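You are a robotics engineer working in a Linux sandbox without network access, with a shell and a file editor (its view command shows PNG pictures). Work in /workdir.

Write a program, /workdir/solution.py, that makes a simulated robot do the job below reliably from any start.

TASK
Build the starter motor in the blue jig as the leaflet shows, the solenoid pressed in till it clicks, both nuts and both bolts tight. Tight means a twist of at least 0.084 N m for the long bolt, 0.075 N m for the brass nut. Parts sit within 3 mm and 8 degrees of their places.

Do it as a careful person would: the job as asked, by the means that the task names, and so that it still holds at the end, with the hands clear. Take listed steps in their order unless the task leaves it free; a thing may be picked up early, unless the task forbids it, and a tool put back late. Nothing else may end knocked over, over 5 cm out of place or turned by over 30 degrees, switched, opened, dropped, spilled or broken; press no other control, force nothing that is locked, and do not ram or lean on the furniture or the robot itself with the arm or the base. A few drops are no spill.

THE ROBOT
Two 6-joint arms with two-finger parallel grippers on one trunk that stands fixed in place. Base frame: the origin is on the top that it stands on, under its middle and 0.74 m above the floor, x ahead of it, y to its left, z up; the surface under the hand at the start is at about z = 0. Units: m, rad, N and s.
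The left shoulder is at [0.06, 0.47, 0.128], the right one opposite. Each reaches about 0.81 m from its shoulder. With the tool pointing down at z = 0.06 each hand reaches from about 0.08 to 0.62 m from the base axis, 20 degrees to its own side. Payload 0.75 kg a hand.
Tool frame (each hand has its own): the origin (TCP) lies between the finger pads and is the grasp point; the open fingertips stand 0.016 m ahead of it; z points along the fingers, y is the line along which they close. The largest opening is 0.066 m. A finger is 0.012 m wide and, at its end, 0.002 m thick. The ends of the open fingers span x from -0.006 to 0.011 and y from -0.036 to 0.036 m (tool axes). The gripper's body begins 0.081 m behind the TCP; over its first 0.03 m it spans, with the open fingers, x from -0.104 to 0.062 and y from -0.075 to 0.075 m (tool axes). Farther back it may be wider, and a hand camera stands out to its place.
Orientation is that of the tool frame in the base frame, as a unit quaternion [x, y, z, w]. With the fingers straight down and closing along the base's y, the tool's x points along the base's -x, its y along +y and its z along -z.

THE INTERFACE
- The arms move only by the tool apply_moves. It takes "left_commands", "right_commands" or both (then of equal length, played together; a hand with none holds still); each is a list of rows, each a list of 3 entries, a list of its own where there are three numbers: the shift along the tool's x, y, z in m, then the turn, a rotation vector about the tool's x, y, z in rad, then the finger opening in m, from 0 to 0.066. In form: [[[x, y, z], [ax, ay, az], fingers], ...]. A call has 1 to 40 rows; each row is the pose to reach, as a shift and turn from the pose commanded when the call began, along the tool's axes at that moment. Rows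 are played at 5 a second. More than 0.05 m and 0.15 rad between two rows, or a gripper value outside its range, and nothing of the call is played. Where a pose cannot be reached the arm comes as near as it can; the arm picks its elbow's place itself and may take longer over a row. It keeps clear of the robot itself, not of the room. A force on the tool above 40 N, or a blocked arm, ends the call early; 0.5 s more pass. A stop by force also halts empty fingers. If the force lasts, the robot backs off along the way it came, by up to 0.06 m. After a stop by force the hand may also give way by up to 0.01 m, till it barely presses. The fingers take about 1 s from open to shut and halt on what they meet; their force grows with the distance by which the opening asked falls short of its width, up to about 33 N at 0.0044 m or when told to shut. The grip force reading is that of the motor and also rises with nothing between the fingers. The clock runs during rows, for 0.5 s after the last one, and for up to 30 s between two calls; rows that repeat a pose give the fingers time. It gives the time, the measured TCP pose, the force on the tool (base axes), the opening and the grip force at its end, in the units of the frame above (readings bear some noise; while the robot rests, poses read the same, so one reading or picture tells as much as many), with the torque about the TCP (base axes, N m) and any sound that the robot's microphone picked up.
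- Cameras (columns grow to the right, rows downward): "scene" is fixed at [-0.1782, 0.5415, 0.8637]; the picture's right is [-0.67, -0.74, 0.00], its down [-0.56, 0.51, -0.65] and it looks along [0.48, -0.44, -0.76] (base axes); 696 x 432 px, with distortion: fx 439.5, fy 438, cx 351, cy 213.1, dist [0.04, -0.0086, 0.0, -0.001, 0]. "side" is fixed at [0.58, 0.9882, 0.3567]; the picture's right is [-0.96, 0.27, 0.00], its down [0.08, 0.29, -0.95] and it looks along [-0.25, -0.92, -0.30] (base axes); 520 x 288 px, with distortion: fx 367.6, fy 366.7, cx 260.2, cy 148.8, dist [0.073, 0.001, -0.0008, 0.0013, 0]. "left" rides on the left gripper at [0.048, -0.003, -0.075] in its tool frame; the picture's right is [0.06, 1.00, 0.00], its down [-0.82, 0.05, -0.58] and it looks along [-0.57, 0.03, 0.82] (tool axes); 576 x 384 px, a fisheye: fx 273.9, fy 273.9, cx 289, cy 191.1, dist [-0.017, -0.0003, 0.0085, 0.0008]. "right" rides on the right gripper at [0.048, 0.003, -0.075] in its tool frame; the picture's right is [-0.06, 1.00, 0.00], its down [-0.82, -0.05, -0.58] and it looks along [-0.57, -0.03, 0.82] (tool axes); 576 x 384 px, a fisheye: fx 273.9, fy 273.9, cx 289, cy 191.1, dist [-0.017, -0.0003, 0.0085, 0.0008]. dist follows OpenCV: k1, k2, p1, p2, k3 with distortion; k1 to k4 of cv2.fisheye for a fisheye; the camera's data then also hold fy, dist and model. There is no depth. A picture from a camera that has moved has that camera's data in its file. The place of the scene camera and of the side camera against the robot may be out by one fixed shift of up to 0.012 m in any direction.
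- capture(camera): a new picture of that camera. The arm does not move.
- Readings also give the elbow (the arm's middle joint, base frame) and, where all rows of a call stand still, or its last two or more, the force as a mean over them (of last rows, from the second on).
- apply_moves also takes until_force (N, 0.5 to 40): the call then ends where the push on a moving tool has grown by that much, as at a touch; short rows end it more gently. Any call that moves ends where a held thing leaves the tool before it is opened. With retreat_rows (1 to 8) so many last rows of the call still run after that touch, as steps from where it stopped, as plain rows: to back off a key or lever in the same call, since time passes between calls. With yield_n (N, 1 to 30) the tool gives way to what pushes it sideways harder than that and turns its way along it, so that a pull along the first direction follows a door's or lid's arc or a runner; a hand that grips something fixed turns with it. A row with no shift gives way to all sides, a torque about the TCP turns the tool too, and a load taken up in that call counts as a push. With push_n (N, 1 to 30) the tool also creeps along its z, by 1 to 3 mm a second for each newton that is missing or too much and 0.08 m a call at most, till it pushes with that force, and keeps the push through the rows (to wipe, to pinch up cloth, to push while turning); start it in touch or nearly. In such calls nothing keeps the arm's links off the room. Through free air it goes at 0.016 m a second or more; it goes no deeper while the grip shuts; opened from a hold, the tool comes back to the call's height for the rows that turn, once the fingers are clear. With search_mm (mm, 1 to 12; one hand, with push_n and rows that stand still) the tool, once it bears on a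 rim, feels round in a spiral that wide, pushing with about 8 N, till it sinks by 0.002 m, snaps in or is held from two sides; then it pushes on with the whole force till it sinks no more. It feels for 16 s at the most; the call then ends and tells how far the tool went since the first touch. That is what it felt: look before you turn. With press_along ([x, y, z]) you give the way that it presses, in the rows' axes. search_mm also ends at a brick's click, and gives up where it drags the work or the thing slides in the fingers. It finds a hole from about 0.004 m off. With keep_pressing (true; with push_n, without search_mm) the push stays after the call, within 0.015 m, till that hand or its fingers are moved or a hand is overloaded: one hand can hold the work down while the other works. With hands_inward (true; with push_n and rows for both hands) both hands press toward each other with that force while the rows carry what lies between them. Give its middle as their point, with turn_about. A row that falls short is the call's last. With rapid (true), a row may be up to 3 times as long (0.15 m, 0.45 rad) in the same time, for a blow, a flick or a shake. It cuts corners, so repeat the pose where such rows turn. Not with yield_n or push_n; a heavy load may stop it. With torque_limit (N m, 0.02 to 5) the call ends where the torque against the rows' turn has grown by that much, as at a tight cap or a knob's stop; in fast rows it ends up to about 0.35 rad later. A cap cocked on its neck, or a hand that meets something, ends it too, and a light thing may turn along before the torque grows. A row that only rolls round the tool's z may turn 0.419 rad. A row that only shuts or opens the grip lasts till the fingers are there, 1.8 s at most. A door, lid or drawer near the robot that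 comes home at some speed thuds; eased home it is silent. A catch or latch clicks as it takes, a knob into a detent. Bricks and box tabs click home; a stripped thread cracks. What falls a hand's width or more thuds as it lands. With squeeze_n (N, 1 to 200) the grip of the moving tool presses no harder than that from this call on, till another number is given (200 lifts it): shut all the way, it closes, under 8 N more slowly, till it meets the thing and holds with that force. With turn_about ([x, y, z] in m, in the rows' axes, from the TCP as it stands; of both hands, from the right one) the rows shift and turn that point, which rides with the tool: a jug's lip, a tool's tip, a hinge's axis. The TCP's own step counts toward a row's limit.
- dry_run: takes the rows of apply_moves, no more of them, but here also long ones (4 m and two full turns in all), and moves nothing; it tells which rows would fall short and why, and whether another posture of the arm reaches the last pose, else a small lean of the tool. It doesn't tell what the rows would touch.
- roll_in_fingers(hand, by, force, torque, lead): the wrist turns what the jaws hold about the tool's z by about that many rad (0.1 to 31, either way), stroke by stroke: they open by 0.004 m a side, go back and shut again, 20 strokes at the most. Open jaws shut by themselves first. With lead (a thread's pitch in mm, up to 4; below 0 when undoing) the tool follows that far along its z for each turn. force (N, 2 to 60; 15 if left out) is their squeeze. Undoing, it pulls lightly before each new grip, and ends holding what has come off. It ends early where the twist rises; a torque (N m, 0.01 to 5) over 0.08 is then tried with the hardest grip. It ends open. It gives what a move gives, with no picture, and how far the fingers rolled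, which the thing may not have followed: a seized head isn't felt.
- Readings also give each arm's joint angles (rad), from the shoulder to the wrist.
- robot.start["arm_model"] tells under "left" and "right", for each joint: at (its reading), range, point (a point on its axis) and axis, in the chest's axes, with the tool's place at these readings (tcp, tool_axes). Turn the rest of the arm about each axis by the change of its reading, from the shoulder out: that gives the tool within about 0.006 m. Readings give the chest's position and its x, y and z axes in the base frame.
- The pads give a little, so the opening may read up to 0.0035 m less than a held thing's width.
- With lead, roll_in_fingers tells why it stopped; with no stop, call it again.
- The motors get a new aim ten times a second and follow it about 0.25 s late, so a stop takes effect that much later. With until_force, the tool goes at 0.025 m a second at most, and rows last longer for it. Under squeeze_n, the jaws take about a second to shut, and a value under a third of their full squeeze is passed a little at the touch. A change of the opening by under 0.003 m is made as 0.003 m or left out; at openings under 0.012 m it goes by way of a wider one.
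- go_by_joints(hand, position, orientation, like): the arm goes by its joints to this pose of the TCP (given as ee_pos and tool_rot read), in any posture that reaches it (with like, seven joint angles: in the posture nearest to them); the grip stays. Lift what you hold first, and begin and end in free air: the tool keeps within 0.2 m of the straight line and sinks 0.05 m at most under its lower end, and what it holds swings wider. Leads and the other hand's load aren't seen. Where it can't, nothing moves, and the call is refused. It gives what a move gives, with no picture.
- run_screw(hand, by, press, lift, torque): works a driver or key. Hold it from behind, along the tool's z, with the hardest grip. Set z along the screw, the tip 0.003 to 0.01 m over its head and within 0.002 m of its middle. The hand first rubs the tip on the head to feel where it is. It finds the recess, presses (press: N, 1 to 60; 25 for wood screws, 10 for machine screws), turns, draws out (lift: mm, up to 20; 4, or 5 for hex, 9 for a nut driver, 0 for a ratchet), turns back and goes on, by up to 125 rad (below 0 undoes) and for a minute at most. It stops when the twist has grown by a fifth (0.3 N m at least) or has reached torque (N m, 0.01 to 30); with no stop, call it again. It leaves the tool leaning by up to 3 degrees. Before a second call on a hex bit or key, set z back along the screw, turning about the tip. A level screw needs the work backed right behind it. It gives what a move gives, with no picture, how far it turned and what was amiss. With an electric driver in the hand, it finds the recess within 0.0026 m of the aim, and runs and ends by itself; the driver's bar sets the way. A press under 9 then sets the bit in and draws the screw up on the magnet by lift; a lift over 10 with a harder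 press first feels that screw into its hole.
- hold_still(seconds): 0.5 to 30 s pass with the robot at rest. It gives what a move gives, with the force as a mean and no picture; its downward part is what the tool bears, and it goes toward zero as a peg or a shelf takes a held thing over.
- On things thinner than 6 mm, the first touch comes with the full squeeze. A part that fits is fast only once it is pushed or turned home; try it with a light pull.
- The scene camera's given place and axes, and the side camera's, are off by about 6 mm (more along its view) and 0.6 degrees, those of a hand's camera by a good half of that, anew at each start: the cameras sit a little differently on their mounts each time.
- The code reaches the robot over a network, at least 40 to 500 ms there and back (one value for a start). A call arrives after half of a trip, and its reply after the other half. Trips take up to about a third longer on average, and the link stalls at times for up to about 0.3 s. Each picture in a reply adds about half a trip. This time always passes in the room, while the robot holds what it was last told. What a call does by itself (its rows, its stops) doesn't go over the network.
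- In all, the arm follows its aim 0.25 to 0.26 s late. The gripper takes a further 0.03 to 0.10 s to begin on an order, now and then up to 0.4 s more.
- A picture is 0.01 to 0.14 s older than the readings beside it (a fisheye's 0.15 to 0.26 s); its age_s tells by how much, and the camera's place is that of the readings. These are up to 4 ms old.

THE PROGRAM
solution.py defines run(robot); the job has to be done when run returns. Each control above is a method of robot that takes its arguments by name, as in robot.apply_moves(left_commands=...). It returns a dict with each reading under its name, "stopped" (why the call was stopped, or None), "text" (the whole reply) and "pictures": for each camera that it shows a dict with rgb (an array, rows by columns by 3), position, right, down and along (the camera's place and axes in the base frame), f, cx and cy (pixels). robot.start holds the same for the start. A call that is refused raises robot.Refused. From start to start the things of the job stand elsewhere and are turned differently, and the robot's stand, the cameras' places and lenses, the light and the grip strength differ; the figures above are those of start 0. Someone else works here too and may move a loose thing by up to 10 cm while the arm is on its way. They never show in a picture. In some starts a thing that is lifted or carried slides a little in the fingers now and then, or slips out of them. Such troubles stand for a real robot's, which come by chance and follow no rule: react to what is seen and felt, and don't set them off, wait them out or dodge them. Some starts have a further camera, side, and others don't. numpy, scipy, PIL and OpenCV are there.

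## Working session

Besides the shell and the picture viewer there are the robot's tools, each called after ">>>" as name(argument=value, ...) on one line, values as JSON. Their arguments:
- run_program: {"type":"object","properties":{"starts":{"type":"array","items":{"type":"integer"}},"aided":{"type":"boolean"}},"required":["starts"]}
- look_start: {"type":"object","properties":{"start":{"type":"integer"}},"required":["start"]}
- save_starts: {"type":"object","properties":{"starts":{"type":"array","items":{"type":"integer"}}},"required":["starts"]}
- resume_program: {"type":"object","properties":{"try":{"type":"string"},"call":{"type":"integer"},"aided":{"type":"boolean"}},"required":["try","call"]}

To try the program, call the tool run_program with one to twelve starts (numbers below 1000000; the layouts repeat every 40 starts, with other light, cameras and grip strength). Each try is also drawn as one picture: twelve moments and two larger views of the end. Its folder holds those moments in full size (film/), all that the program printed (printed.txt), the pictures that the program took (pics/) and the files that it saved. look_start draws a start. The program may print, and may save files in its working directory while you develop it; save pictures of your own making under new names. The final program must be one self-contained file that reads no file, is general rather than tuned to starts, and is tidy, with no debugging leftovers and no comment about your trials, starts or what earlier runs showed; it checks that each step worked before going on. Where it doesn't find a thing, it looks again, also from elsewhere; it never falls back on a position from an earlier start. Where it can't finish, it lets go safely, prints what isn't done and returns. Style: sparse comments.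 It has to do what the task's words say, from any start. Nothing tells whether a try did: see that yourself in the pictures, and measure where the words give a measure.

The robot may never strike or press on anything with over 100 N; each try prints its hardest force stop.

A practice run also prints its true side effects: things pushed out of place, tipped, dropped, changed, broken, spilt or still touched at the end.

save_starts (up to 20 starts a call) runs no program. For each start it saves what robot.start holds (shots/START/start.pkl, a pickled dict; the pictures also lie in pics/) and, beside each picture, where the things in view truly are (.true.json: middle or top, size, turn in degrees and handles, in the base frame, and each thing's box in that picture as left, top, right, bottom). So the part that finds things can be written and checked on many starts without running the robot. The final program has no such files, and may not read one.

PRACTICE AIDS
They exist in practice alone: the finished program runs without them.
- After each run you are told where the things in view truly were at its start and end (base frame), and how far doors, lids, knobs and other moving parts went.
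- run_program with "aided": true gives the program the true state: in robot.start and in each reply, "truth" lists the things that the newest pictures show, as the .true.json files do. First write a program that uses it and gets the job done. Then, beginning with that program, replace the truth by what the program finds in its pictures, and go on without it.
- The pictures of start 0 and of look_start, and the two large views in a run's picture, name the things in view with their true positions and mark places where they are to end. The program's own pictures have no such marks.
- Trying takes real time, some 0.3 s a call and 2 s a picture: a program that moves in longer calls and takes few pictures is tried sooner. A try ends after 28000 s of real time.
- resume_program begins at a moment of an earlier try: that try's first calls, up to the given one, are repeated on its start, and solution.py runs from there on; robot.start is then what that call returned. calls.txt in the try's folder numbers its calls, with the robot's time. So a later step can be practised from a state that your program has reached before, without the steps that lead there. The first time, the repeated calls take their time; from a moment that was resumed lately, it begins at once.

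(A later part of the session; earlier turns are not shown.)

```bash
cd /workdir; cat src/a_geom.py src/b_solid.py src/c_models.py
```

```text
"""Builds the geared starter motor in the blue jig.

Every thing is found by fitting a solid model to the edges in the pictures. Lengths are in
metres, except in the model tables, which are in millimetres. Poses are 4 x 4 matrices.
"""
import contextlib
import functools
import itertools

import cv2
import numpy as np
from scipy import ndimage
from scipy.sparse.csgraph import dijkstra
from scipy.spatial import ConvexHull, cKDTree
from scipy.spatial.transform import Rotation

cv2.setNumThreads(1)
MM = 1e-3
DEG = np.pi / 180
EX, EY, EZ = np.eye(3)


# ---------------------------------------------------------------- geometry

def unit(v):
    v = np.asarray(v, float)
    return v / np.maximum(np.linalg.norm(v, axis=-1, keepdims=True), 1e-12)


def norm(v):
    return float(np.linalg.norm(v))


def wrap(angle, period=2 * np.pi):
    return (angle + period / 2) % period - period / 2


def pose(place=(0, 0, 0), axes=None):
    T = np.eye(4)
    T[:3, 3] = place
    if axes is not None:
        T[:3, :3] = axes
    return T


def shift(x=0.0, y=0.0, z=0.0):
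    return pose((x, y, z))


def turn(vector):
    return pose(axes=cv2.Rodrigues(np.asarray(vector, float))[0])


def rx(a):
    return turn(a * EX)


def ry(a):
    return turn(a * EY)


def rz(a):
    return turn(a * EZ)


def inv(T):
    back = np.swapaxes(T, -1, -2).copy()
    back[..., :3, 3] = -np.einsum('...i,...ij->...j', T[..., :3, 3], T[..., :3, :3])
    back[..., 3, :3] = 0
    return back


def apply(T, points):
    return np.asarray(points) @ np.swapaxes(T[..., :3, :3], -1, -2) + (T[:3, 3] if T.ndim == 2 else T[..., None, :3, 3])


def twist(xi):
    return pose(xi[:3], turn(xi[3:])[:3, :3])


def untwist(T):
    return np.r_[T[:3, 3], Rotation.from_matrix(T[:3, :3]).as_rotvec()]


def adjoint(T):
    A = np.zeros((6, 6))
    A[:3, :3] = A[3:, 3:] = T[:3, :3]
    A[:3, 3:] = np.cross(T[:3, 3], T[:3, :3].T).T
    return A


def heading(v):
    return float(np.arctan2(v[1], v[0]))


def between(a, b):
    """The shortest turn that takes direction a to direction b."""
    axis = np.cross(a, b)
    return turn(unit(axis + 1e-9 * EX) * np.arctan2(norm(axis), np.dot(a, b)))


def lean_of(T):
    return float(np.arccos(np.clip(T[2, 2], -1, 1)))


def upright(T):
    """The pose with its z axis stood up, at the same place."""
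    return pose(T[:3, 3], between(T[:3, 2], EZ)[:3, :3] @ T[:3, :3])


# ---------------------------------------------------------------- solid models

DARK, STEEL, BRASS, COPPER, CREAM, BLUE, WOOD, GOLD, OLIVE, WHITE = range(1, 11)
CUT = 0


def spaced(a, b, step):
    n = max(1, int(round(norm(b - a) / step)))
    return a + (b - a) * ((np.arange(n) + 0.5) / n)[:, None]


class Turned:
    """An outline of (radius, height) pairs, anticlockwise, spun about an upright axis."""

    def __init__(self, stuff, outline, at=(0, 0)):
        self.stuff, self.outline, self.at = stuff, np.array(outline, float), np.array(at, float)
        r, low, high = self.outline[:, 0].max(), self.outline[:, 1].min(), self.outline[:, 1].max()
        self.box = np.array([[*(self.at - r), low], [*(self.at + r), high]])

    def holds(self, x, y, z):
        r, inside = np.hypot(x - self.at[0], y - self.at[1]), False
        for (r0, z0), (r1, z1) in zip(self.outline, np.roll(self.outline, -1, 0)):
            if z0 != z1 and r0 + r1 > 0:
                inside = inside ^ (((z0 > z) != (z1 > z)) & (r < r0 + (z - z0) * (r1 - r0) / (z1 - z0)))
        return inside

    def edges(self, step):
        ends = np.roll(self.outline, -1, 0)
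        normals = unit((ends - self.outline)[:, ::-1] * [1, -1])

        def spun(rz_pair, angle):
            return np.c_[rz_pair[0] * np.cos(angle), rz_pair[0] * np.sin(angle), np.full(len(angle), rz_pair[1])]

        centre = np.r_[self.at, 0]
        for k, (a, b) in enumerate(zip(self.outline, ends)):
            if a[0] > 0:
                t = np.linspace(0, 2 * np.pi, max(14, int(2 * np.pi * a[0] / step)), endpoint=False)
                yield spun(a, t) + centre, spun((1, 0), t + np.pi / 2), spun(normals[k - 1], t), spun(normals[k], t)
            if normals[k, 0] > 0.3 and norm(b - a) > 1.6:
                t = np.linspace(0, 2 * np.pi, 40, endpoint=False)
                for p in spaced(a, b, step):
                    yield (spun(p, t) + centre, spun(unit(b - a), t),
                           spun(normals[k], t - t[1] / 2), spun(normals[k], t + t[1] / 2))


class Convex:
    """The convex hull of some corners."""

    def __init__(self, stuff, corners):
        self.stuff, self.hull = stuff, ConvexHull(corners)
        self.planes = np.unique(self.hull.equations.round(6), axis=0)
        self.box = np.array([self.hull.min_bound, self.hull.max_bound])

    def holds(self, x, y, z):
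        inside = True
        for a, b, c, d in sorted(self.planes, key=lambda plane: abs(plane[2])):
            inside = inside & (a * x + b * y + d + (c * z if c else 0) < 0)
        return inside

    def edges(self, step):
        hull = self.hull
        for i, others in enumerate(hull.neighbors):
            for k, j in enumerate(others):
                n1, n2 = hull.equations[i, :3], hull.equations[j, :3]
                if i < j and n1 @ n2 < 0.9999:
                    a, b = hull.points[np.delete(hull.simplices[i], k)]
                    p = spaced(a, b, step)
                    yield p, *(np.tile(v, (len(p), 1)) for v in (unit(b - a), n1, n2))


def tube(stuff, outer, z0, z1, inner=0, at=(0, 0)):
    return Turned(stuff, [(inner, z0), (outer, z0), (outer, z1), (inner, z1)], at)


def polar(r, degrees):
    return r * np.cos(degrees * DEG), r * np.sin(degrees * DEG)


def prism(stuff, corners, z0, z1):
    return Convex(stuff, [(x, y, z) for x, y in corners for z in (z0, z1)])


def plate(stuff, discs, z0, z1):
    """A flat piece stretched round some (x, y, radius) discs."""
    rim = [np.add((x, y), polar(r, a)) for x, y, r in discs
           for a in np.linspace(0, 360, 4 * int(np.clip(r * 0.6, 4, 16)), endpoint=False)]
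    return prism(stuff, rim, z0, z1)


def block(stuff, x0, x1, y0, y1, z0, z1, rounded=0, degrees=0):
    corners = [(x, y) for x in (x0 + rounded, x1 - rounded) for y in (y0 + rounded, y1 - rounded)]
    corners = np.array(corners) @ rz(degrees * DEG)[:2, :2].T
    return plate(stuff, [(x, y, rounded) for x, y in corners], z0, z1) if rounded else prism(stuff, corners, z0, z1)


def hexagon(stuff, flats, z0, z1, at=(0, 0)):
    return prism(stuff, [np.add(at, polar(flats / np.sqrt(3), a)) for a in range(0, 360, 60)], z0, z1)


def wire(stuff, r, *points):
    pieces = []
        across = between(EZ, unit(np.subtract(b, a)))[:3, :2]
        ring = np.array([across @ polar(r, angle) for angle in range(0, 360, 30)])
        pieces.append(Convex(stuff, np.r_[ring + a, ring + b]))
    return pieces


class Shape:
    """Solids added, or cut away, in order; keeps sampled edges, a skin and a voxel grid."""

    def __init__(self, solids, step=2.0, cell=1.0, paint=None):
        self.solids = solids
        boxes = np.array([s.box for s in solids if s.stuff])
        low, high = boxes[:, 0].min(0), boxes[:, 1].max(0)
        self.low, self.high, self.cell = low * MM, high * MM, cell * MM
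        self.middle, self.radius = (low + high) / 2 * MM, norm(high - low) / 2 * MM
        self._sample_edges(step)
        self._fill_grid(low, high, cell, step)
        if paint:
            self.skin_stuff[paint.holds(*self.skin.T / MM)] = paint.stuff

    def _holds(self, points):
        inside = np.zeros(len(points), bool)
        for s in self.solids:
            near = np.flatnonzero(((points > s.box[0]) & (points < s.box[1])).all(1))
            inside[near[s.holds(*points[near].T)]] = s.stuff != CUT
        return inside

    def _sample_edges(self, step):
        P, T, A, B = (np.concatenate(x) for x in zip(*(e for s in self.solids for e in s.edges(step))))
        dot = (A * B).sum(1)
        crease = dot < np.cos(32 * DEG)
        signs = np.array([(1, 1), (1, -1), (-1, 1), (-1, -1)])
        filled = []
        for a, b in signs:
            way = unit((a - b * dot)[:, None] * A + (b - a * dot)[:, None] * B)
            filled.append(self._holds(P + 0.3 * way))
        filled = np.array(filled).T
        count = filled.sum(1)
        facing = np.where((count == 1)[:, None], -signs[filled.argmax(1)], signs[filled.argmin(1)])
        facing[~crease] = 1
        keep = np.where(crease, count % 2 == 1, filled[:, 3] & ~filled[:, 0])
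        _, first = np.unique(np.c_[P / 0.3, np.abs(T) * 2].round()[keep], axis=0, return_index=True)
        keep = np.flatnonzero(keep)[np.random.default_rng(0).permutation(first)]
        self.points, self.tangents = (P[keep] * MM).astype('f4'), T[keep].astype('f4')
        self.faces = np.array([A * facing[:, :1], B * facing[:, 1:]], 'f4')[:, keep]
        self.crease = crease[keep]

    def _fill_grid(self, low, high, cell, step):
        axes = [np.arange(a - 1.5 * cell + 0.01, b + 2 * cell, cell) for a, b in zip(low, high)]
        self.origin = np.array([a[0] for a in axes]) * MM
        self.grid = np.zeros([len(a) for a in axes], np.uint8)
        for s in self.solids:
            part = tuple(slice(*np.searchsorted(a, span)) for a, span in zip(axes, s.box.T))
            inside = s.holds(*np.ix_(*(a[k] for a, k in zip(axes, part))))
            self.grid[part][np.broadcast_to(inside, self.grid[part].shape)] = s.stuff
        full = self.grid > 0
        self.centre = self.origin + np.array(ndimage.center_of_mass(full)) * self.cell
        cells = np.argwhere(full & ~ndimage.binary_erosion(full))
        self.surface = cKDTree(self.origin + cells * self.cell)
        cells = cells[np.random.default_rng(0).permutation(len(cells))]
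        cells = cells[np.sort(np.unique((cells * cell / step / 1.25).astype(int), axis=0, return_index=True)[1])]
        around = np.argwhere(np.ones((3, 3, 3))) - 1
        self.skin_normals = unit(-sum(full[tuple((cells + k).T)][:, None] * k for k in around))
        self.skin_stuff = self.grid[tuple(cells.T)]
        self.skin = self.origin + (cells + 0.5 * self.skin_normals) * self.cell

    def resting(self, up):
        """The pose, over the origin, in which it comes to rest if set down with this side up."""
        rng, arms = np.random.default_rng(0), self.centre - self.points
        for size in [0.002] * 2 + [0.02] * 90 + [0.004] * 8:
            ups = unit(np.r_[[up], up + rng.normal(0, size, (12, 3))])
            heights = (arms @ ups.T).max(0)
            heights[0] -= 0.002 * size
            up = ups[heights.argmin()]
        return shift(z=heights.min()) @ between(up, EZ) @ pose(-self.centre)

    def distance(self, points, most):
        """How far points in the shape's frame are from it, up to most; below zero inside."""
        cells = np.clip(((points - self.origin) / self.cell + 0.5).astype(int), 0, np.array(self.grid.shape) - 1)
        away = np.minimum(self.surface.query(points, distance_upper_bound=most + self.cell)[0], most + self.cell)
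        return np.where(self.grid[tuple(cells.T)] > 0, -away, away) - 0.5 * self.cell

    def hides(self, points, eye):
        """Which of the points this shape hides from the eye; all in the shape's frame."""
        start = ((points - self.origin) / self.cell + 0.5).astype('f4')
        way = unit(eye - points).astype('f4') + np.float32(1e-9)
        size = np.array(self.grid.shape, 'f4')
        t0, t1 = (0.01 - start) / way, (size - 0.01 - start) / way
        enter = np.maximum(np.minimum(t0, t1).max(1), 0)
        leave = np.minimum(np.maximum(t0, t1).min(1), np.linalg.norm(eye - points, axis=1) / self.cell)
        hidden = np.zeros(len(points), bool)
        live = np.flatnonzero(enter < leave)
        steps = np.arange(24, dtype='f4')
        while len(live):
            t = np.minimum(enter[live, None] + steps, leave[live, None].astype('f4'))
            i, j, k = ((start[live, a, None] + way[live, a, None] * t).astype(np.int32) for a in range(3))
            hit = self.grid[i, j, k].any(1)
            hidden[live[hit]] = True
            enter[live] += len(steps)
            live = live[~hit & (enter[live] < leave[live])]
        return hidden


PINS = [polar(51.8, 180), polar(51.8, -54.4)]
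EARS = [(0, 42), (0, -42)]
SIDE_BORE = (63.9, 0)
STUDS = [(2.1, 15.9), (2.1, -15.9)]
PLANET_PINS = [polar(15.2, a) for a in (90, 210, 330)]
EYE = (63.9 + 2.1, 15.9)


def finger(side):
    """One finger in the tool's axes, with the inner face of its tip at y = 0."""
    def piece(*corners):
        faces = [(x, 0.098 * (16 - z), 0.9 + 24.9 * (16 - max(z, -35)) / 50, z) for x, z in corners]
        return Convex(DARK, [(x, side * y, z) for x, inner, outer, z in faces for y in (inner, outer)])

    knee, back = (17.5, -37), (-22.3, -37)
    return Shape([piece((-3.1, 16), (7.6, 16), knee, back),
                  piece(knee, (25, -44), (26, -49), (23, -53), (-25.5, -53), back),
                  piece((19, -53), (19, -81), (-19, -81), (-19, -53))], 1.2, 1)


def make_fingerp():
    return finger(1)


def make_fingerm():
    return finger(-1)


def make_jig():
    return Shape([
        block(BLUE, -94.8, 105, -65.9, 60, 0, 7.8, rounded=7.9),
        block(BLUE, -65.5, 59.9, -49.4, -40.1, 7.8, 46.3), block(BLUE, -65.5, 59.9, 34.4, 43.7, 7.8, 46.3),
        block(BLUE, -69.7, 63.9, -55.9, 48.1, 46.3, 53.7, rounded=6), tube(CUT, 28.3, 46.3, 53.7),
        *[Turned(STEEL, [(0, 53.7), (4, 53.7), (4, 59.6), (2.4, 62.4), (0, 62.4)], at) for at in PINS],
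        *[tube(STEEL, 6.8, 7.8, 9, at=(x, y)) for x in (-83, 93.2) for y in (-54.1, 48.1)]], 3, 1.5)


def make_nose():
    return Shape([
        tube(STEEL, 24.7, 0, 12), plate(STEEL, [(0, 0, 39.9), *[(x, y, 11.2) for x, y in PINS]], 12, 19.3),
        tube(STEEL, 35.2, 19.3, 56.2), plate(STEEL, [(0, 0, 36.8), (*SIDE_BORE, 29)], 56.2, 66.5),
        *[plate(STEEL, [(x, y, 7.8), (x, y * 0.75, 10.9)], 56.2, 66.5) for x, y in EARS],
        tube(STEEL, 23.7, 40.1, 56.2, at=SIDE_BORE), tube(STEEL, 1.8, 66.5, 70.8, at=(84.9, 0)),
        Turned(CUT, [(0, 0), (16.7, 0), (16.7, 31.5), (22, 31.5), (26.8, 29.8), (26.8, 53.6), (30.5, 53.6),
                     (30.5, 66.5), (0, 66.5)]),
        tube(CUT, 15.2, 57.6, 66.5, at=SIDE_BORE), tube(CUT, 11.8, 41.2, 57.6, at=SIDE_BORE),
        *[tube(CUT, 4.9, 12, 19.3, at=at) for at in PINS], *[tube(CUT, 3.5, 56.2, 66.5, at=at) for at in EARS]])


def make_pinion():
    return Shape([
        tube(DARK, 11.3, 0, 24.8), tube(DARK, 7.8, 24.8, 32.1),
        Turned(OLIVE, [(0, 32.1), (15.8, 32.1), (19.6, 35.2), (19.6, 55.8), (18.1, 58.3), (0, 58.3)]),
        tube(STEEL, 12.9, 58.3, 76),
        Turned(CUT, [(0, 0), (5.9, 0), (5.9, 73.5), (8, 76), (0, 76)])], 1.5, 0.7)


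def make_ring():
    return Shape([
        tube(CREAM, 30, 0, 25), tube(CUT, 27.4, 22, 25), tube(CUT, 24.2, 4.2, 22),
        tube(CUT, 6.5, 0, 4.2)], 1.5, 0.7)


def make_carrier():
    return Shape([
        tube(STEEL, 5.5, 0, 61), tube(STEEL, 21.9, 61, 64.7),
        *[Turned(STEEL, [(0, 64.7), (2.9, 64.7), (2.9, 75.3), (2.9 - 1.2, 75.3 + 1.3), (0, 75.3 + 1.3)], at)
          for at in PLANET_PINS]], 1.2, 0.6)


def make_planet():
    return Shape([tube(DARK, 9.9, 0, 12), Turned(COPPER, [(2.4, 0), (5, 0), (5, 12.4), (2.4, 12.4)]),
                  tube(CUT, 2.4, 0, 13)], 1, 0.5)


def make_bearing():
    return Shape([tube(WHITE, 26.9, 0, 2), tube(WHITE, 10.5, 2, 10.5),
                  Turned(CUT, [(0, 0), (6.8, 0), (6.8, 7.5), (8.1, 10.5), (0, 10.5)])], 1.5, 0.5)


def make_armature():
    return Shape([
        tube(DARK, 5.4, 0, 12.5), tube(STEEL, 5.6, 12.5, 24.5),
        Turned(COPPER, [(0, 24.5), (14.8, 24.5), (19.1, 27.6), (22.1, 33.4), (0, 33.4)]), tube(DARK, 22.2, 33.4, 71.9),
        Turned(COPPER, [(0, 71.9), (20.1, 71.9), (20.6, 79), (13.9, 87.6), (13.9, 107.2), (0, 107.2)]),
        Turned(STEEL, [(0, 107.2), (3.9, 107.2), (3.9, 119), (4.1, 120), (0, 120)])], 1.5, 0.7)


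def make_barrel():
    return Shape([tube(DARK, 32.6, 0, 90, 30.1), tube(DARK, 30.1, 22.9, 68.1, 23.4)], 2, 0.8)


def make_plunger():
    return Shape([Turned(STEEL, [(0, 0), (10.9 - 1.5, 0), (10.9, 1.5), (10.9, 42.5), (10.9 - 1.5, 44), (0, 44)])], 1.2, 0.6)


def make_solenoid():
    return Shape([
        tube(STEEL, 14.4, 0, 6.4, 11.5),
        Turned(GOLD, [(0, 6.4), (26.4 - 1, 6.4), (26.4, 6.4 + 1), (26.4, 62.6), (24.8, 64.8), (0, 64.8)]),
        Turned(DARK, [(0, 64.8), (24.8, 64.8), (24.8, 74.1), (23.4, 75.8), (0, 75.8)]),
        *[tube(DARK, 7.7, 75.8, 79.4, at=at) for at in STUDS],
        *[Turned(COPPER, [(0, 79.4), (3.9, 79.4), (3.9, 96.1), (2.7, 97.7), (0, 97.7)], at) for at in STUDS],
        block(BRASS, 12.8, 12.8 + 1, -3, 3, 75.8, 84.7), tube(CUT, 2.3, 6.4, 11, at=(21.1, 0))], 1.5, 0.7,
        paint=prism(WHITE, [polar(r, a) for r in (24, 40) for a in (-135, -45)], 41, 61.5))


def make_brushes():
    holders = ((OLIVE, 45), (DARK, 135), (OLIVE, 225), (DARK, 315))
    pigtail = [(21.8, -0.5, 11.9), (21.6, 9.3, 14.8), (13.8, 21.6, 3.7)]
    return Shape([
        tube(OLIVE, 32.8, 0, 2.8, 15.2), tube(DARK, 29.6, -4.2, 0, 26),
        *[block(stuff, 16.8, 27.8, -5.8, 5.8, 2.8, 11.9, degrees=angle) for stuff, angle in holders],
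        *[piece for _, angle in holders[:3] for piece in wire(COPPER, 1.3, *apply(rz(angle * DEG), pigtail))],
        block(DARK, 25.3, 39.2, -5.4, 5.4, 4.8, 12.3, degrees=6.7),
        *wire(DARK, 2.6, (39, 5, 9), (44.3, 5.9, 5.8), (47.2, 8, -8.4), (54, 11.7, -12.2)),
        tube(COPPER, 8.5, -15.4, -15.4 + 1.2, 5.3, at=EYE)], 1.5, 0.6)


def make_cover():
    notch = (-30, 55.9)
    return Shape([
        tube(DARK, 35.4, 0, 22.9, 33.3), prism(CUT, [(0, 0), *[polar(60, a) for a in notch]], 0, 22.9),
        *[block(DARK, 33.3, 35.4, 0, side, 0, 22.9, degrees=a) for a, side in zip(notch, (-0.8, 0.8))],
        Turned(DARK, [(0, 22.9), (35.4, 22.9), (35.4, 23.2), (10.1, 25.6), (10.1, 37.5), (0, 37.5)]),
        *[tube(DARK, 7.4, 5.3, 24.5, 4.2, at) for at in EARS]], 1.5, 0.7)


def make_nut():
    return Shape([Turned(BRASS, [(0, 0), (8.4, 0), (8.4, 0.2), (6, 2.5), (0, 2.6)]), hexagon(BRASS, 12.5, 1, 9.1), tube(CUT, 4.1, 0, 9.1)], 0.8, 0.4)


def make_bolt():
    return Shape([tube(STEEL, 2.5, 0, 125.4), tube(STEEL, 6.7, 125.4, 125.4 + 1.5), hexagon(STEEL, 10.4, 125.4 + 1.5, 134)], 1, 0.5)


def make_palm():
    return Shape([block(DARK, -24, 24, -78, 78, -112, -80), block(DARK, -30, 30, -32, 32, -260, -112),
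                  block(DARK, 24, 64, -14, 14, -100, -66), block(DARK, -106, -30, -42, 42, -150, -104)], 12, 4)


def make_rack():
    return Shape([block(WOOD, -30, 30, -115, 115, 0, 42),
                  *[tube(CUT, r, 4, 42, at=(0, y)) for y, r in ((-78, 13), (0, 7), (78, 7))]], 4, 2)


def make_pad():
    return Shape([block(WOOD, -37.7, 37.7, -37.7, 37.7, 0, 23)], 3, 2)


def make_stand():
    return Shape([block(WOOD, -45, 45, -28, 28, 0, 42),
                  *[tube(CUT, 3.5, 4, 42, at=(x, 0)) for x in (-22, 22)]], 3, 1.5)


def make_leaflet():
    return Shape([Convex(WHITE, [(x, y, z) for x, z in ((0, 0), (150, 265), (151, 265), (151, 0)) for y in (-213, 213)])], 12, 8)


@functools.cache
def shape_of(name):
    return globals()['make_' + name]()
```

```bash
cd /workdir; cat src/d_vision.py src/e_arm.py
```

```text
# ---------------------------------------------------------------- pictures and model fitting

class Picture:
    def __init__(self, data):
        self.rgb = np.asarray(data['rgb'], np.uint8)
        self.size = np.array(self.rgb.shape[1::-1])
        self.focal = np.array([data['f'], data.get('fy', data['f'])])
        self.centre = np.array([data['cx'], data['cy']])
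        self.dist = np.array(data.get('dist', np.zeros(5)), float)
        self.fisheye = data.get('model') == 'fisheye'
        axes = np.array([data['right'], data['down'], data['along']]).T
        self.given = pose(data['position'], Rotation.from_matrix(axes).as_matrix())
        self.blocked = np.zeros(self.rgb.shape[:2], np.uint8)
        if self.fisheye:
            self.blocked += 1
            cv2.circle(self.blocked, tuple(int(c) for c in self.centre), 280, 0, -1)

    @property
    @functools.lru_cache(5)
    def slopes(self):
        tone = np.sqrt(cv2.GaussianBlur(self.rgb.astype('f4'), (0, 0), 0.7) + 6) * 20
        tone = cv2.transform(tone, np.array([[0.3, 0.5, 0.2], [0.7, 0, -0.7], [-0.4, 0.8, -0.4]], 'f4'))
        return [cv2.Scharr(tone, -1, *d, scale=1 / 32) for d in ((1, 0), (0, 1))]

    @property
    @functools.lru_cache(8)
    def ridges(self):
        """Edge strength (0 to 255), blurred and sharp, for each of eight directions of the normal."""
        gx, gy = self.slopes
        xx, xy, yy = (np.einsum('ijk,ijk->ij', a, b) for a, b in ((gx, gx), (gx, gy), (gy, gy)))
        maps = np.zeros((2, 8, *xx.shape), np.uint8)
        for i, (c, s) in enumerate(polar(1, 22.5 * i) for i in range(8)):
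            across = float(c * c) * xx + float(2 * c * s) * xy + float(s * s) * yy
            g = np.sqrt(np.maximum(2.5 * across - 1.5 * (xx + yy), 0))
            g = (255 * g / (g + 5)).astype(np.uint8)
            maps[:, i] = cv2.GaussianBlur(cv2.dilate(g, None), (0, 0), 1.8), g
        maps[:, :, self.blocked > 0] = maps[:, :, [0, -1]] = maps[:, :, :, [0, -1]] = 40
        return maps

    def strength(self, pixels, normals, sharp):
        """Mean edge strength, 0 to 1, of outlines given as (..., n, 2) pixels."""
        ways = np.round(np.arctan2(normals[..., 1], normals[..., 0]) * 8 / np.pi).astype(int) % 8
        u, v = (np.clip((pixels[..., a] + 0.5).astype(int), 0, self.size[a] - 1) for a in (0, 1))
        return self.ridges[int(sharp)][ways, v, u].mean(-1) / 255

    def pixels(self, points):
        """Pixels of points given in the camera's frame."""
        x, y, z = np.moveaxis(points, -1, 0)
        k = self.dist
        if self.fisheye:
            r = np.maximum(np.hypot(x, y), 1e-9)
            angle = np.minimum(np.arctan2(r, z), 1.5)
            a2 = angle * angle
            scale = angle * (1 + a2 * (k[0] + a2 * (k[1] + a2 * (k[2] + a2 * k[3])))) / r
            return np.stack([x * scale, y * scale], -1) * self.focal + self.centre
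        z = np.maximum(z, 0.4 * np.hypot(x, y) + 1e-9)
        x, y = x / z, y / z
        r2 = np.minimum(x * x + y * y, 1.5)
        scale = 1 + r2 * (k[0] + r2 * (k[1] + r2 * k[4]))
        return np.stack([x * scale + 2 * k[2] * x * y + k[3] * (r2 + 2 * x * x),
                         y * scale + 2 * k[3] * x * y + k[2] * (r2 + 2 * y * y)], -1) * self.focal + self.centre

    def rays(self, pixels):
        """Unit directions of pixels in the camera's frame."""
        want = flat = (np.asarray(pixels, float) - self.centre) / self.focal
        for _ in range(4):
            r = np.maximum(np.linalg.norm(flat, axis=-1, keepdims=True), 1e-9)
            rays = np.concatenate([flat * np.sin(r) / r, np.cos(r)] if self.fisheye else [flat, r * 0 + 1], -1)
            flat = flat + want - (self.pixels(rays) - self.centre) / self.focal
        return unit(rays)

    def shows(self, pixels):
        inside = ((pixels > 2) & (pixels < self.size - 3)).all(-1)
        u, v = np.moveaxis(np.where(inside[..., None], pixels + 0.5, 0).astype(int), -1, 0)
        return inside & (self.blocked[v, u] == 0)

    def contrast(self, pixels, normals):
        """Strength of the edges that cross the normals at these (n, m, 2) pixels."""
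        where = pixels.astype('f4')
        gx, gy = (cv2.remap(g, where, None, cv2.INTER_LINEAR) for g in self.slopes)
        nx, ny = normals.T.astype('f4')[:, :, None, None]
        across, along = gx * nx + gy * ny, gy * nx - gx * ny
        return np.sqrt(np.maximum((across * across - 1.5 * along * along).sum(-1), 0))


def in_sight(picture, shape, M, points, normals, screens):
    """Which surface points of a shape at M (camera frame) the picture shows."""
    seen = picture.shows(picture.pixels(apply(M, points)))
    lifted = points + normals * shape.cell * 1.1
    for other, N in [(shape, M), *screens]:
        k = np.flatnonzero(seen)
        back = inv(N)
        seen[k] = ~other.hides(apply(back @ M, lifted[k]), back[:3, 3])
    return seen


def outline(picture, shape, M, screens=(), most=400):
    """Indices of the shape's edge samples that should show as edges."""
    eye = inv(M)[:3, 3].astype('f4')
    a, b = np.einsum('fij,ij->fi', shape.faces, eye - shape.points)
    k = np.flatnonzero(np.where(shape.crease, (a > 0) | (b > 0), a * b < 0))
    k = k[picture.shows(picture.pixels(apply(M, shape.points[k])))][:3 * most]
    return k[in_sight(picture, shape, M, shape.points[k], unit(shape.faces[:, k].sum(0)), screens)][:most]


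def across_edges(picture, shape, M, k):
    """Pixels of edge samples, the normals there, and how a twist of the shape moves the pixels."""
    points = shape.points[k].astype(float)
    steps = np.r_[np.zeros((1, 3)), np.eye(3) * 1e-5][:, None]
    pixels = picture.pixels(apply(M, points + steps))
    motion = np.moveaxis(pixels[1:] - pixels[0], 0, -1) / 1e-5
    along = unit(np.einsum('npa,na->np', motion, shape.tangents[k]))
    return pixels[0], along[:, ::-1] * [1, -1], np.concatenate([motion, np.cross(points[:, None], motion)], -1)


class Guess:
    """A pose to be fitted, with its spread (m and rad) about a pivot, along the outer frame's axes."""

    def __init__(self, T, place, angle, pivot=(0, 0, 0)):
        self.T = self.prior = T
        A = adjoint(pose(-apply(T, pivot)) @ T)
        self.weight = A.T @ np.diag(np.r_[np.ones(3) / place, np.ones(3) / angle] ** 2) @ A
        self.spread = np.linalg.inv(self.weight)

    def moved(self):
        return untwist(inv(self.prior) @ self.T)


class Sight:
    """A shape in a picture. Both poses are chains of matrices and guesses, multiplied in order."""

    def __init__(self, picture, camera, shape, place, screens=(), trust=1.0):
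        self.picture, self.camera, self.shape, self.place = picture, camera, shape, place
        self.screens, self.trust = screens, trust
        self.k = np.zeros(0, int)

    @staticmethod
    def product(chain):
        T = np.eye(4)
        for link in chain:
            T = T @ (link.T if isinstance(link, Guess) else link)
        return T

    def relative(self):
        return inv(self.product(self.camera)) @ self.product(self.place)

    def levers(self):
        """For each guess, the twist of the shape (own frame) per twist of the guess."""
        back = inv(self.product(self.place))
        for chain, sign in ((self.place, 1), (self.camera, -1)):
            for i, link in enumerate(chain):
                if isinstance(link, Guess):
                    yield link, sign * adjoint(back @ self.product(chain[:i + 1]))

    def choose(self):
        view = inv(self.product(self.camera))
        screens = [(shape, view @ self.product(chain)) for shape, chain in self.screens]
        self.k = outline(self.picture, self.shape, self.relative(), screens)

    def search(self, reach):
        """Finds the edges within reach pixels of each sample."""
        pixels, normals, motion = across_edges(self.picture, self.shape, self.relative(), self.k)
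        self.J = np.einsum('np,npa->na', normals, motion)
        steps = np.arange(-reach - 1, reach + 2.0)
        g = self.picture.contrast(pixels[:, None] + steps[:, None] * normals[:, None], normals)
        a, b, c = g[:, :-2], g[:, 1:-1], g[:, 2:]
        peak = (b > a) & (b >= c)
        self.offsets = steps[1:-1] + peak * 0.5 * (a - c) / np.minimum(a - 2 * b + c, -1e-6)
        self.strength = peak * b * b / (b * b + 16) * np.sqrt(b / (b.max(1, keepdims=True) + 1e-6))

    def pull(self, moved, blur):
        gap = self.offsets - moved[:, None]
        w = self.strength * np.exp(-0.5 * (gap / blur) ** 2)
        total = w.sum(1) + 1e-9
        return (w * gap).sum(1) / total, total / (total + 0.25)

    def match(self):
        """The share of the expected edges that are there, 0 to 1."""
        if len(self.k) < 8:
            return 0.0
        self.search(3)
        return float(np.minimum((self.strength * np.exp(-0.5 * (self.offsets / 0.9) ** 2)).sum(1), 1).mean())


def fit(sights, guesses, blurs=(4, 2.5, 1.5, 1, 0.7)):
    """Moves the guesses until the model edges lie on the picture's, from coarse to fine."""
    slot = {id(g): slice(6 * i, 6 * i + 6) for i, g in enumerate(guesses)}
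    n = 6 * len(guesses)
    for stage, blur in enumerate(blurs):
        rows = []
        for s in sights:
            if stage in (0, 2):
                s.choose()
            if len(s.k) >= 8:
                s.search(int(2.5 * blur + 2))
                A = np.zeros((6, n))
                for guess, lever in s.levers():
                    if id(guess) in slot:
                        A[:, slot[id(guess)]] += lever
                rows.append((s, s.J @ A))
        away = np.concatenate([g.moved() for g in guesses])
        prior = np.zeros((n, n))
        for g in guesses:
            prior[slot[id(g)], slot[id(g)]] = g.weight
        x, H = np.zeros(n), prior
        for _ in range(4):
            H, b = prior.copy(), -prior @ (away + x)
            for s, J in rows:
                gap, w = s.pull(J @ x, blur)
                w = w * s.trust * min(0.5, 60 / len(w)) / (0.15 + 0.3 * blur * blur)
                H += (J.T * w) @ J
                b += J.T @ (w * gap)
            x += np.linalg.solve(H, b)
        spread = np.linalg.inv(H)
        for g in guesses:
            g.T = g.T @ twist(x[slot[id(g)]])
            g.spread = spread[slot[id(g)], slot[id(g)]]


def hunt(sights, guess, draws=3000):
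    """Moves a guess to the best of many poses drawn from its spread."""
    root, rows = np.linalg.cholesky(guess.spread), []
    for s in sights:
        levers = [lever for link, lever in s.levers() if link is guess]
        if levers:
            s.choose()
        if levers and len(s.k) >= 8:
            pixels, normals, motion = across_edges(s.picture, s.shape, s.relative(), s.k[:100])
            rows.append((s.picture, pixels.astype('f4'), normals, (motion @ sum(levers) @ root).astype('f4')))
    if not rows:
        return
    rng = np.random.default_rng(0)
    x = rng.normal(0, 1.3, (draws, 6)).astype('f4')
    x[0] = 0
    for size in (0.5, 0.3, 0.15, 0.07, 0):
        score = sum(len(pixels) * picture.strength(pixels + np.tensordot(x, motion, (1, 2)), normals, size < 0.2)
                    for picture, pixels, normals, motion in rows) / sum(len(row[1]) for row in rows)
        best = x[np.argsort(0.003 * (x * x).sum(1) - score)[:20]]
        x = np.r_[best, best.repeat(draws // 80, 0) + rng.normal(0, size, (draws // 80 * 20, 6))].astype('f4')
    guess.T = guess.T @ twist(root @ best[0])


# ---------------------------------------------------------------- arms

ELBOW, FOREARM, HAND = np.array([0.0596, 0, 0.3]), 0.3, 0.1997
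JOINT_AXES = (2, 1, 1, 2, 1, 2)
JOINT_LOW = np.array([-2.9, -1.5, 0.45, -2.3, 0.25, -2.98])
JOINT_HIGH = np.array([2.9, 1.18, 2.9, 2.3, 2.14, 2.98])
STIFFNESS = np.array([43, 200, 210, 10, 37, 10.0])
PLAY = np.array([1.8, 9, 5.8, 2, 3.6, 1.5]) * MM
DOWN = np.diag([-1.0, 1, -1, 1])
OPEN = 0.066


class Trouble(Exception):
    """A step didn't go as planned."""


def spin(axis, angles):
    T = np.tile(np.eye(4), np.shape(angles) + (1, 1))
    a, b = (axis + 1) % 3, (axis + 2) % 3
    T[..., a, a] = T[..., b, b] = np.cos(angles)
    T[..., b, a] = np.sin(angles)
    T[..., a, b] = -T[..., b, a]
    return T


def links(base, q):
    """The frame after each joint; the last is the tool's."""
    frames, T = [], base
    for j, axis in enumerate(JOINT_AXES):
        T = T @ pose({2: ELBOW, 3: FOREARM * EZ, 5: HAND * EZ}.get(j, 0)) @ spin(axis, q[..., j])
        frames.append(T)
    return frames


def joints_for(T):
    """Joint angles for tool poses in the shoulder's frame; a pose out of reach gives a straight elbow."""
    x, y, z = np.moveaxis(T[..., :3, 3] - HAND * T[..., :3, 2], -1, 0)
    upper, bend, span = norm(ELBOW), np.arctan2(ELBOW[0], ELBOW[2]), np.sqrt(x * x + y * y + z * z)
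    a = np.arccos(np.clip((upper ** 2 + span ** 2 - FOREARM ** 2) / (2 * upper * span), -1, 1))
    b = np.arccos(np.clip((span ** 2 - upper ** 2 - FOREARM ** 2) / (2 * upper * FOREARM), -1, 1))
    waist, shoulder, elbow = np.arctan2(y, x), np.arctan2(np.hypot(x, y), z) - a - bend, b + bend
    M = spin(1, -shoulder - elbow) @ spin(2, -waist) @ T
    return np.stack([waist, shoulder, elbow, np.arctan2(M[..., 1, 2], M[..., 0, 2]),
                     np.arccos(np.clip(M[..., 2, 2], -1, 1)), np.arctan2(M[..., 2, 1], -M[..., 2, 0])], -1)


def slack(q):
    """How far joint angles are from their nearest limit."""
    return np.minimum(q - JOINT_LOW, JOINT_HIGH - q).min(-1)


def jacobian(frames):
    """Twist of the tool, in its own frame, per turn of each joint."""
    back = inv(frames[-1])
    return np.array([adjoint(back @ T)[:, 3 + axis] for T, axis in zip(frames, JOINT_AXES)]).T


def steps_between(poses):
    moves = np.linalg.norm(np.diff(poses[:, :3, 3], axis=0), axis=1)
    cosines = (np.einsum('nij,nij->n', poses[1:, :3, :3], poses[:-1, :3, :3]) - 1) / 2
    return moves, np.arccos(np.clip(cosines, -1, 1))


class Arm:
    """One arm. Poses are true ones: the readings, corrected by what the cameras have shown."""

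    def __init__(self, robot, name):
        self.robot, self.name, self.side = robot, name, 1 if name == 'left' else -1
        self.shoulder = pose(np.add(robot.start['chest position'], (0.06, 0.47 * self.side, 0)))
        self.base = self.fitted = self.shoulder
        self.zero, self.tip = np.zeros(6), np.eye(4)
        self.read(robot.start)
        self.aim, self.aimed, self.opening = self.reading, self.q, OPEN
        self.mount = inv(self.reading) @ Picture(robot.start['pictures'][name]).given
        self.sag, self.play, self.doubt = np.array([0, -9, -7, 0, -3, 0]) * MM, PLAY.copy(), 3.0
        self.adrift, self.sighted = True, None
        self.held, self.grip, self.width, self.held_gap, self.load = None, None, 0.0, 0.0, 0.0

    def read(self, reply):
        def get(key):
            return np.array(reply[f'{self.name}_{key}'], float)

        self.reading = pose(get('ee_pos'), Rotation.from_quat(get('tool_rot')).as_matrix())
        q = get('joint angles')[[0, 1, 3, 4, 5, 6]] * np.where(np.array(JOINT_AXES) == 2, -self.side, 1)
        frames = links(self.shoulder, q)
        self.q = q + np.linalg.pinv(jacobian(frames)[:3], 0.05) @ (inv(frames[-1]) @ self.reading)[:3, 3]
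        self.gap, self.force, self.torque = float(get('finger_gap')), get('wrist_force'), get('torque')
        self.squeeze = float(get('grip_force'))

    def frames(self, q):
        frames = links(self.base, q + self.zero)
        return frames[:-1] + [frames[-1] @ self.tip]

    @property
    def tool(self):
        return self.frames(self.q)[-1]

    def solve(self, T):
        return joints_for(inv(self.base) @ T @ inv(self.tip)) - self.zero

    def correct(self, tool):
        """Takes this as the tool's true pose, for moves nearby."""
        self.base, self.sighted = tool @ inv(self.tool) @ self.base, self.q

    def forget(self):
        self.base, self.sighted = self.fitted, None

    def hold(self, thing, grip, width, weight):
        self.held, self.grip, self.width, self.held_gap = thing, grip, width, self.gap
        self.load, self.doubt = weight, self.doubt + 1

    def release(self):
        thing = self.held
        thing.T = self.part
        self.held, self.load = None, 0.0
        return thing

    @property
    def part(self):
        """The pose of the held part."""
        return self.tool @ self.grip

    @property
    def foot(self):
        return self.part[:3, 3]

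    def line(self, T, step=0.012):
        """Joint angles along the straight line from the tool to T."""
        start = self.tool
        move = untwist(inv(start) @ T)
        n = int(max(norm(move[:3]) / step, norm(move[3:]) / (step * 8))) + 1
        path = self.solve(np.array([start @ twist(move * (i + 1) / n) for i in range(n)]))
        if slack(path).min() < -0.06 or np.abs(np.diff(np.r_[[self.q], path], axis=0)).max() > 0.6:
            raise Trouble(f"the {self.name} arm can't reach along that line")
        return path

    def give(self, q, force):
        """How far the joints' aims must lead for the tool to exert this force."""
        frames = self.frames(q)
        return jacobian(frames)[:3].T @ (force @ frames[-1][:3, :3]) / STIFFNESS

    def _paced(self, path, speed):
        """One set of joint angles per row, at this speed, slowing toward the end."""
        path = np.r_[[self.q], path]
        fine = np.concatenate([np.linspace(a, b, int(np.abs(b - a).max() / 0.02) + 1, endpoint=False)
                               for a, b in zip(path, path[1:])] + [path[-1:]])
        moves, turns = steps_between(links(self.shoulder, fine)[-1])
        rows = np.r_[0, np.cumsum(np.max([moves / (0.2 * speed), turns / min(0.135, 3 * speed),
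                                          np.abs(np.diff(fine, axis=0)).max(1) / 0.2], 0) + 1e-9)]
        marks = np.linspace(0, rows[-1], int(rows[-1]) + 2)
        if rows[-1] > 0.5:
            marks = np.r_[marks[:-1], marks[-1] - marks[1] * np.array([0.45, 0.12, 0])]
        return np.array([np.interp(marks, rows, column) for column in fine.T]).T

    def follow(self, path, speed=0.2, free=True):
        """Plays a joint path, leading each joint by its friction; in free air, learns from how it ends."""
        points = self._paced(np.array(path), speed)
        ways, way = [], np.zeros(6)
        for i, step in enumerate(np.diff(points, axis=0)):
            ahead = points[min(i + 6, len(points) - 1)] - points[i]
            way = np.where((np.abs(ahead) > 0.0004) & (ahead * step > 0), np.sign(step), way)
            ways.append(way)
        borne = np.linspace(self.give(points[0], self.load * EZ), self.give(points[-1], self.load * EZ), len(ways))
        idle = np.clip((self.aimed - self.q - self.sag - borne[0]) / self.play, -0.6, 0.6)
        ways = np.array(ways)
        aims = points[1:] + self.sag + borne + self.play * np.where(ways == 0, idle, ways)
        whole = self._send(aims)
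        self.doubt += 0.03 + min(1.0, 2 * np.abs(points[-1] - points[0]).max() ** 2)
        if whole and free:
            way = way * (np.abs(points[-1] - points[max(0, len(points) - 7)]) > 0.0004)
            surprise = np.clip(self.aimed - self.q - self.sag - borne[-1] - self.play * way, -0.03, 0.03) * (way != 0)
            gain = self.doubt / (self.doubt + 1)
            self.sag, self.doubt = self.sag + gain * surprise, gain
            far = np.abs(points[-1] - points[0]) > 0.008
            self.play = np.clip(self.play + 0.06 * (1 - gain) * surprise * way * far, 0.6 * PLAY, 1.5 * PLAY)
        return whole

    def _send(self, aims, **limits):
        aims = np.r_[[self.aimed], aims]
        moves, turns = steps_between(links(self.shoulder, aims)[-1])
        parts = np.maximum(moves / 0.046, turns / 0.14).astype(int) + 1
        aims = np.concatenate([np.linspace(a, b, n + 1)[1:] for a, b, n in zip(aims, aims[1:], parts)])
        for batch in np.array_split(aims, -(-len(aims) // 40)):
            poses = links(self.shoulder, batch)[-1]
            rows = [[xi[:3].tolist(), xi[3:].tolist(), self.opening] for xi in map(untwist, inv(self.aim) @ poses)]
            reply = self.call('apply_moves', **{f'{self.name}_commands': rows}, **limits)
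            self.aim, self.aimed = poses[-1], batch[-1]
            if reply['stopped'] or 'short' in reply['text']:
                self.lose_aim()
                return False
        return True

    def call(self, control, **arguments):
        reply = getattr(self.robot, control)(**arguments)
        self.read(reply)
        if self.held and (self.gap < max(self.held_gap - 0.004, 0.0008) or 'left the tool' in reply['text']):
            thing = self.release()
            thing.lost = True
            self.lose_aim()
            raise Trouble(f'the {thing.name} slipped out of the fingers')
        return reply

    def lose_aim(self, aimed=None):
        """After a stop the motors keep their lead, but their aims are known only roughly."""
        self.aimed = self.q + self.sag + self.give(self.q, self.load * EZ) if aimed is None else aimed
        self.aim, self.adrift, self.doubt = links(self.shoulder, self.aimed)[-1], True, self.doubt + 1

    def find_aim(self):
        """In free air, makes the robot's commanded pose a known one again."""
        if self.adrift:
            aim = links(self.shoulder, self.aimed)[-1]
            self.call('go_by_joints', hand=self.name, position=aim[:3, 3].tolist(),
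                      orientation=Rotation.from_matrix(aim[:3, :3]).as_quat().tolist(),
                      like=np.insert(self.aimed * np.where(np.array(JOINT_AXES) == 2, -self.side, 1), 2, 0).tolist())
            self.aim, self.adrift = aim, False

    def go(self, T, speed=0.1, within=None, free=True):
        """Moves the tool straight to T, with up to three corrections to come within that distance."""
        whole = self.follow(self.line(T), speed, free)
        for _ in range(3 if within and whole else 0):
            miss = untwist(inv(self.tool) @ T)
            if norm(miss[:3]) + 0.03 * norm(miss[3:]) > within:
                whole = self.follow(self.line(T), 0.03)
        return whole

    def hover(self, T, within=0.0007):
        """Brings the held part to a pose nearby."""
        for _ in range(4):
            if norm(untwist(inv(T) @ self.part) * [1, 1, 0.5, 0.04, 0.04, 0.02]) > within:
                self.go(T @ inv(self.grip), 0.03)

    def press(self, force, rows=12):
        """Bears straight down with this force until the hand is next moved; tells whether something clicked."""
        still = {f'{self.name}_commands': [[[0, 0, 0], [0, 0, 0], self.opening]] * rows}
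        reply = self.call('apply_moves', **still, push_n=force, press_along=(-self.aim[2, :3]).tolist(), keep_pressing=True)
        return 'snap' in reply['text'] or 'click' in reply['text']

    def roll(self, to, step=0.4, **limits):
        """Turns the last joint alone to this angle; tells whether it got there."""
        angle = to - self.aimed[5]
        rows = [[[0, 0, 0], [0, 0, a], self.opening] for a in np.linspace(0, angle, int(abs(angle) / step) + 2)[1:].tolist()]
        if self.call('apply_moves', **{f'{self.name}_commands': rows}, **limits)['stopped']:
            self.lose_aim(np.r_[self.aimed[:5], self.q[5]])
            return False
        self.aim, self.aimed = self.aim @ rz(angle), np.r_[self.aimed[:5], to]
        return True

    def relax(self, opening, **limits):
        """Moves the fingers while the joints' aims go to where friction holds the arm best."""
        self.opening = min(opening, OPEN)
        self._send((self.q + self.sag)[None], **limits)

    def back_off(self, T):
        """Leaves for T after a call that has shifted the commanded pose by itself."""
        self.go(T, 0.06, free=False)
        self.lose_aim()

    def set_fingers(self, opening, **limits):
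        self.opening = min(opening, OPEN)
        self._send(self.aimed[None], **limits)

    def picture(self):
        return Picture(self.robot.capture(camera=self.name)['pictures'][self.name])
```

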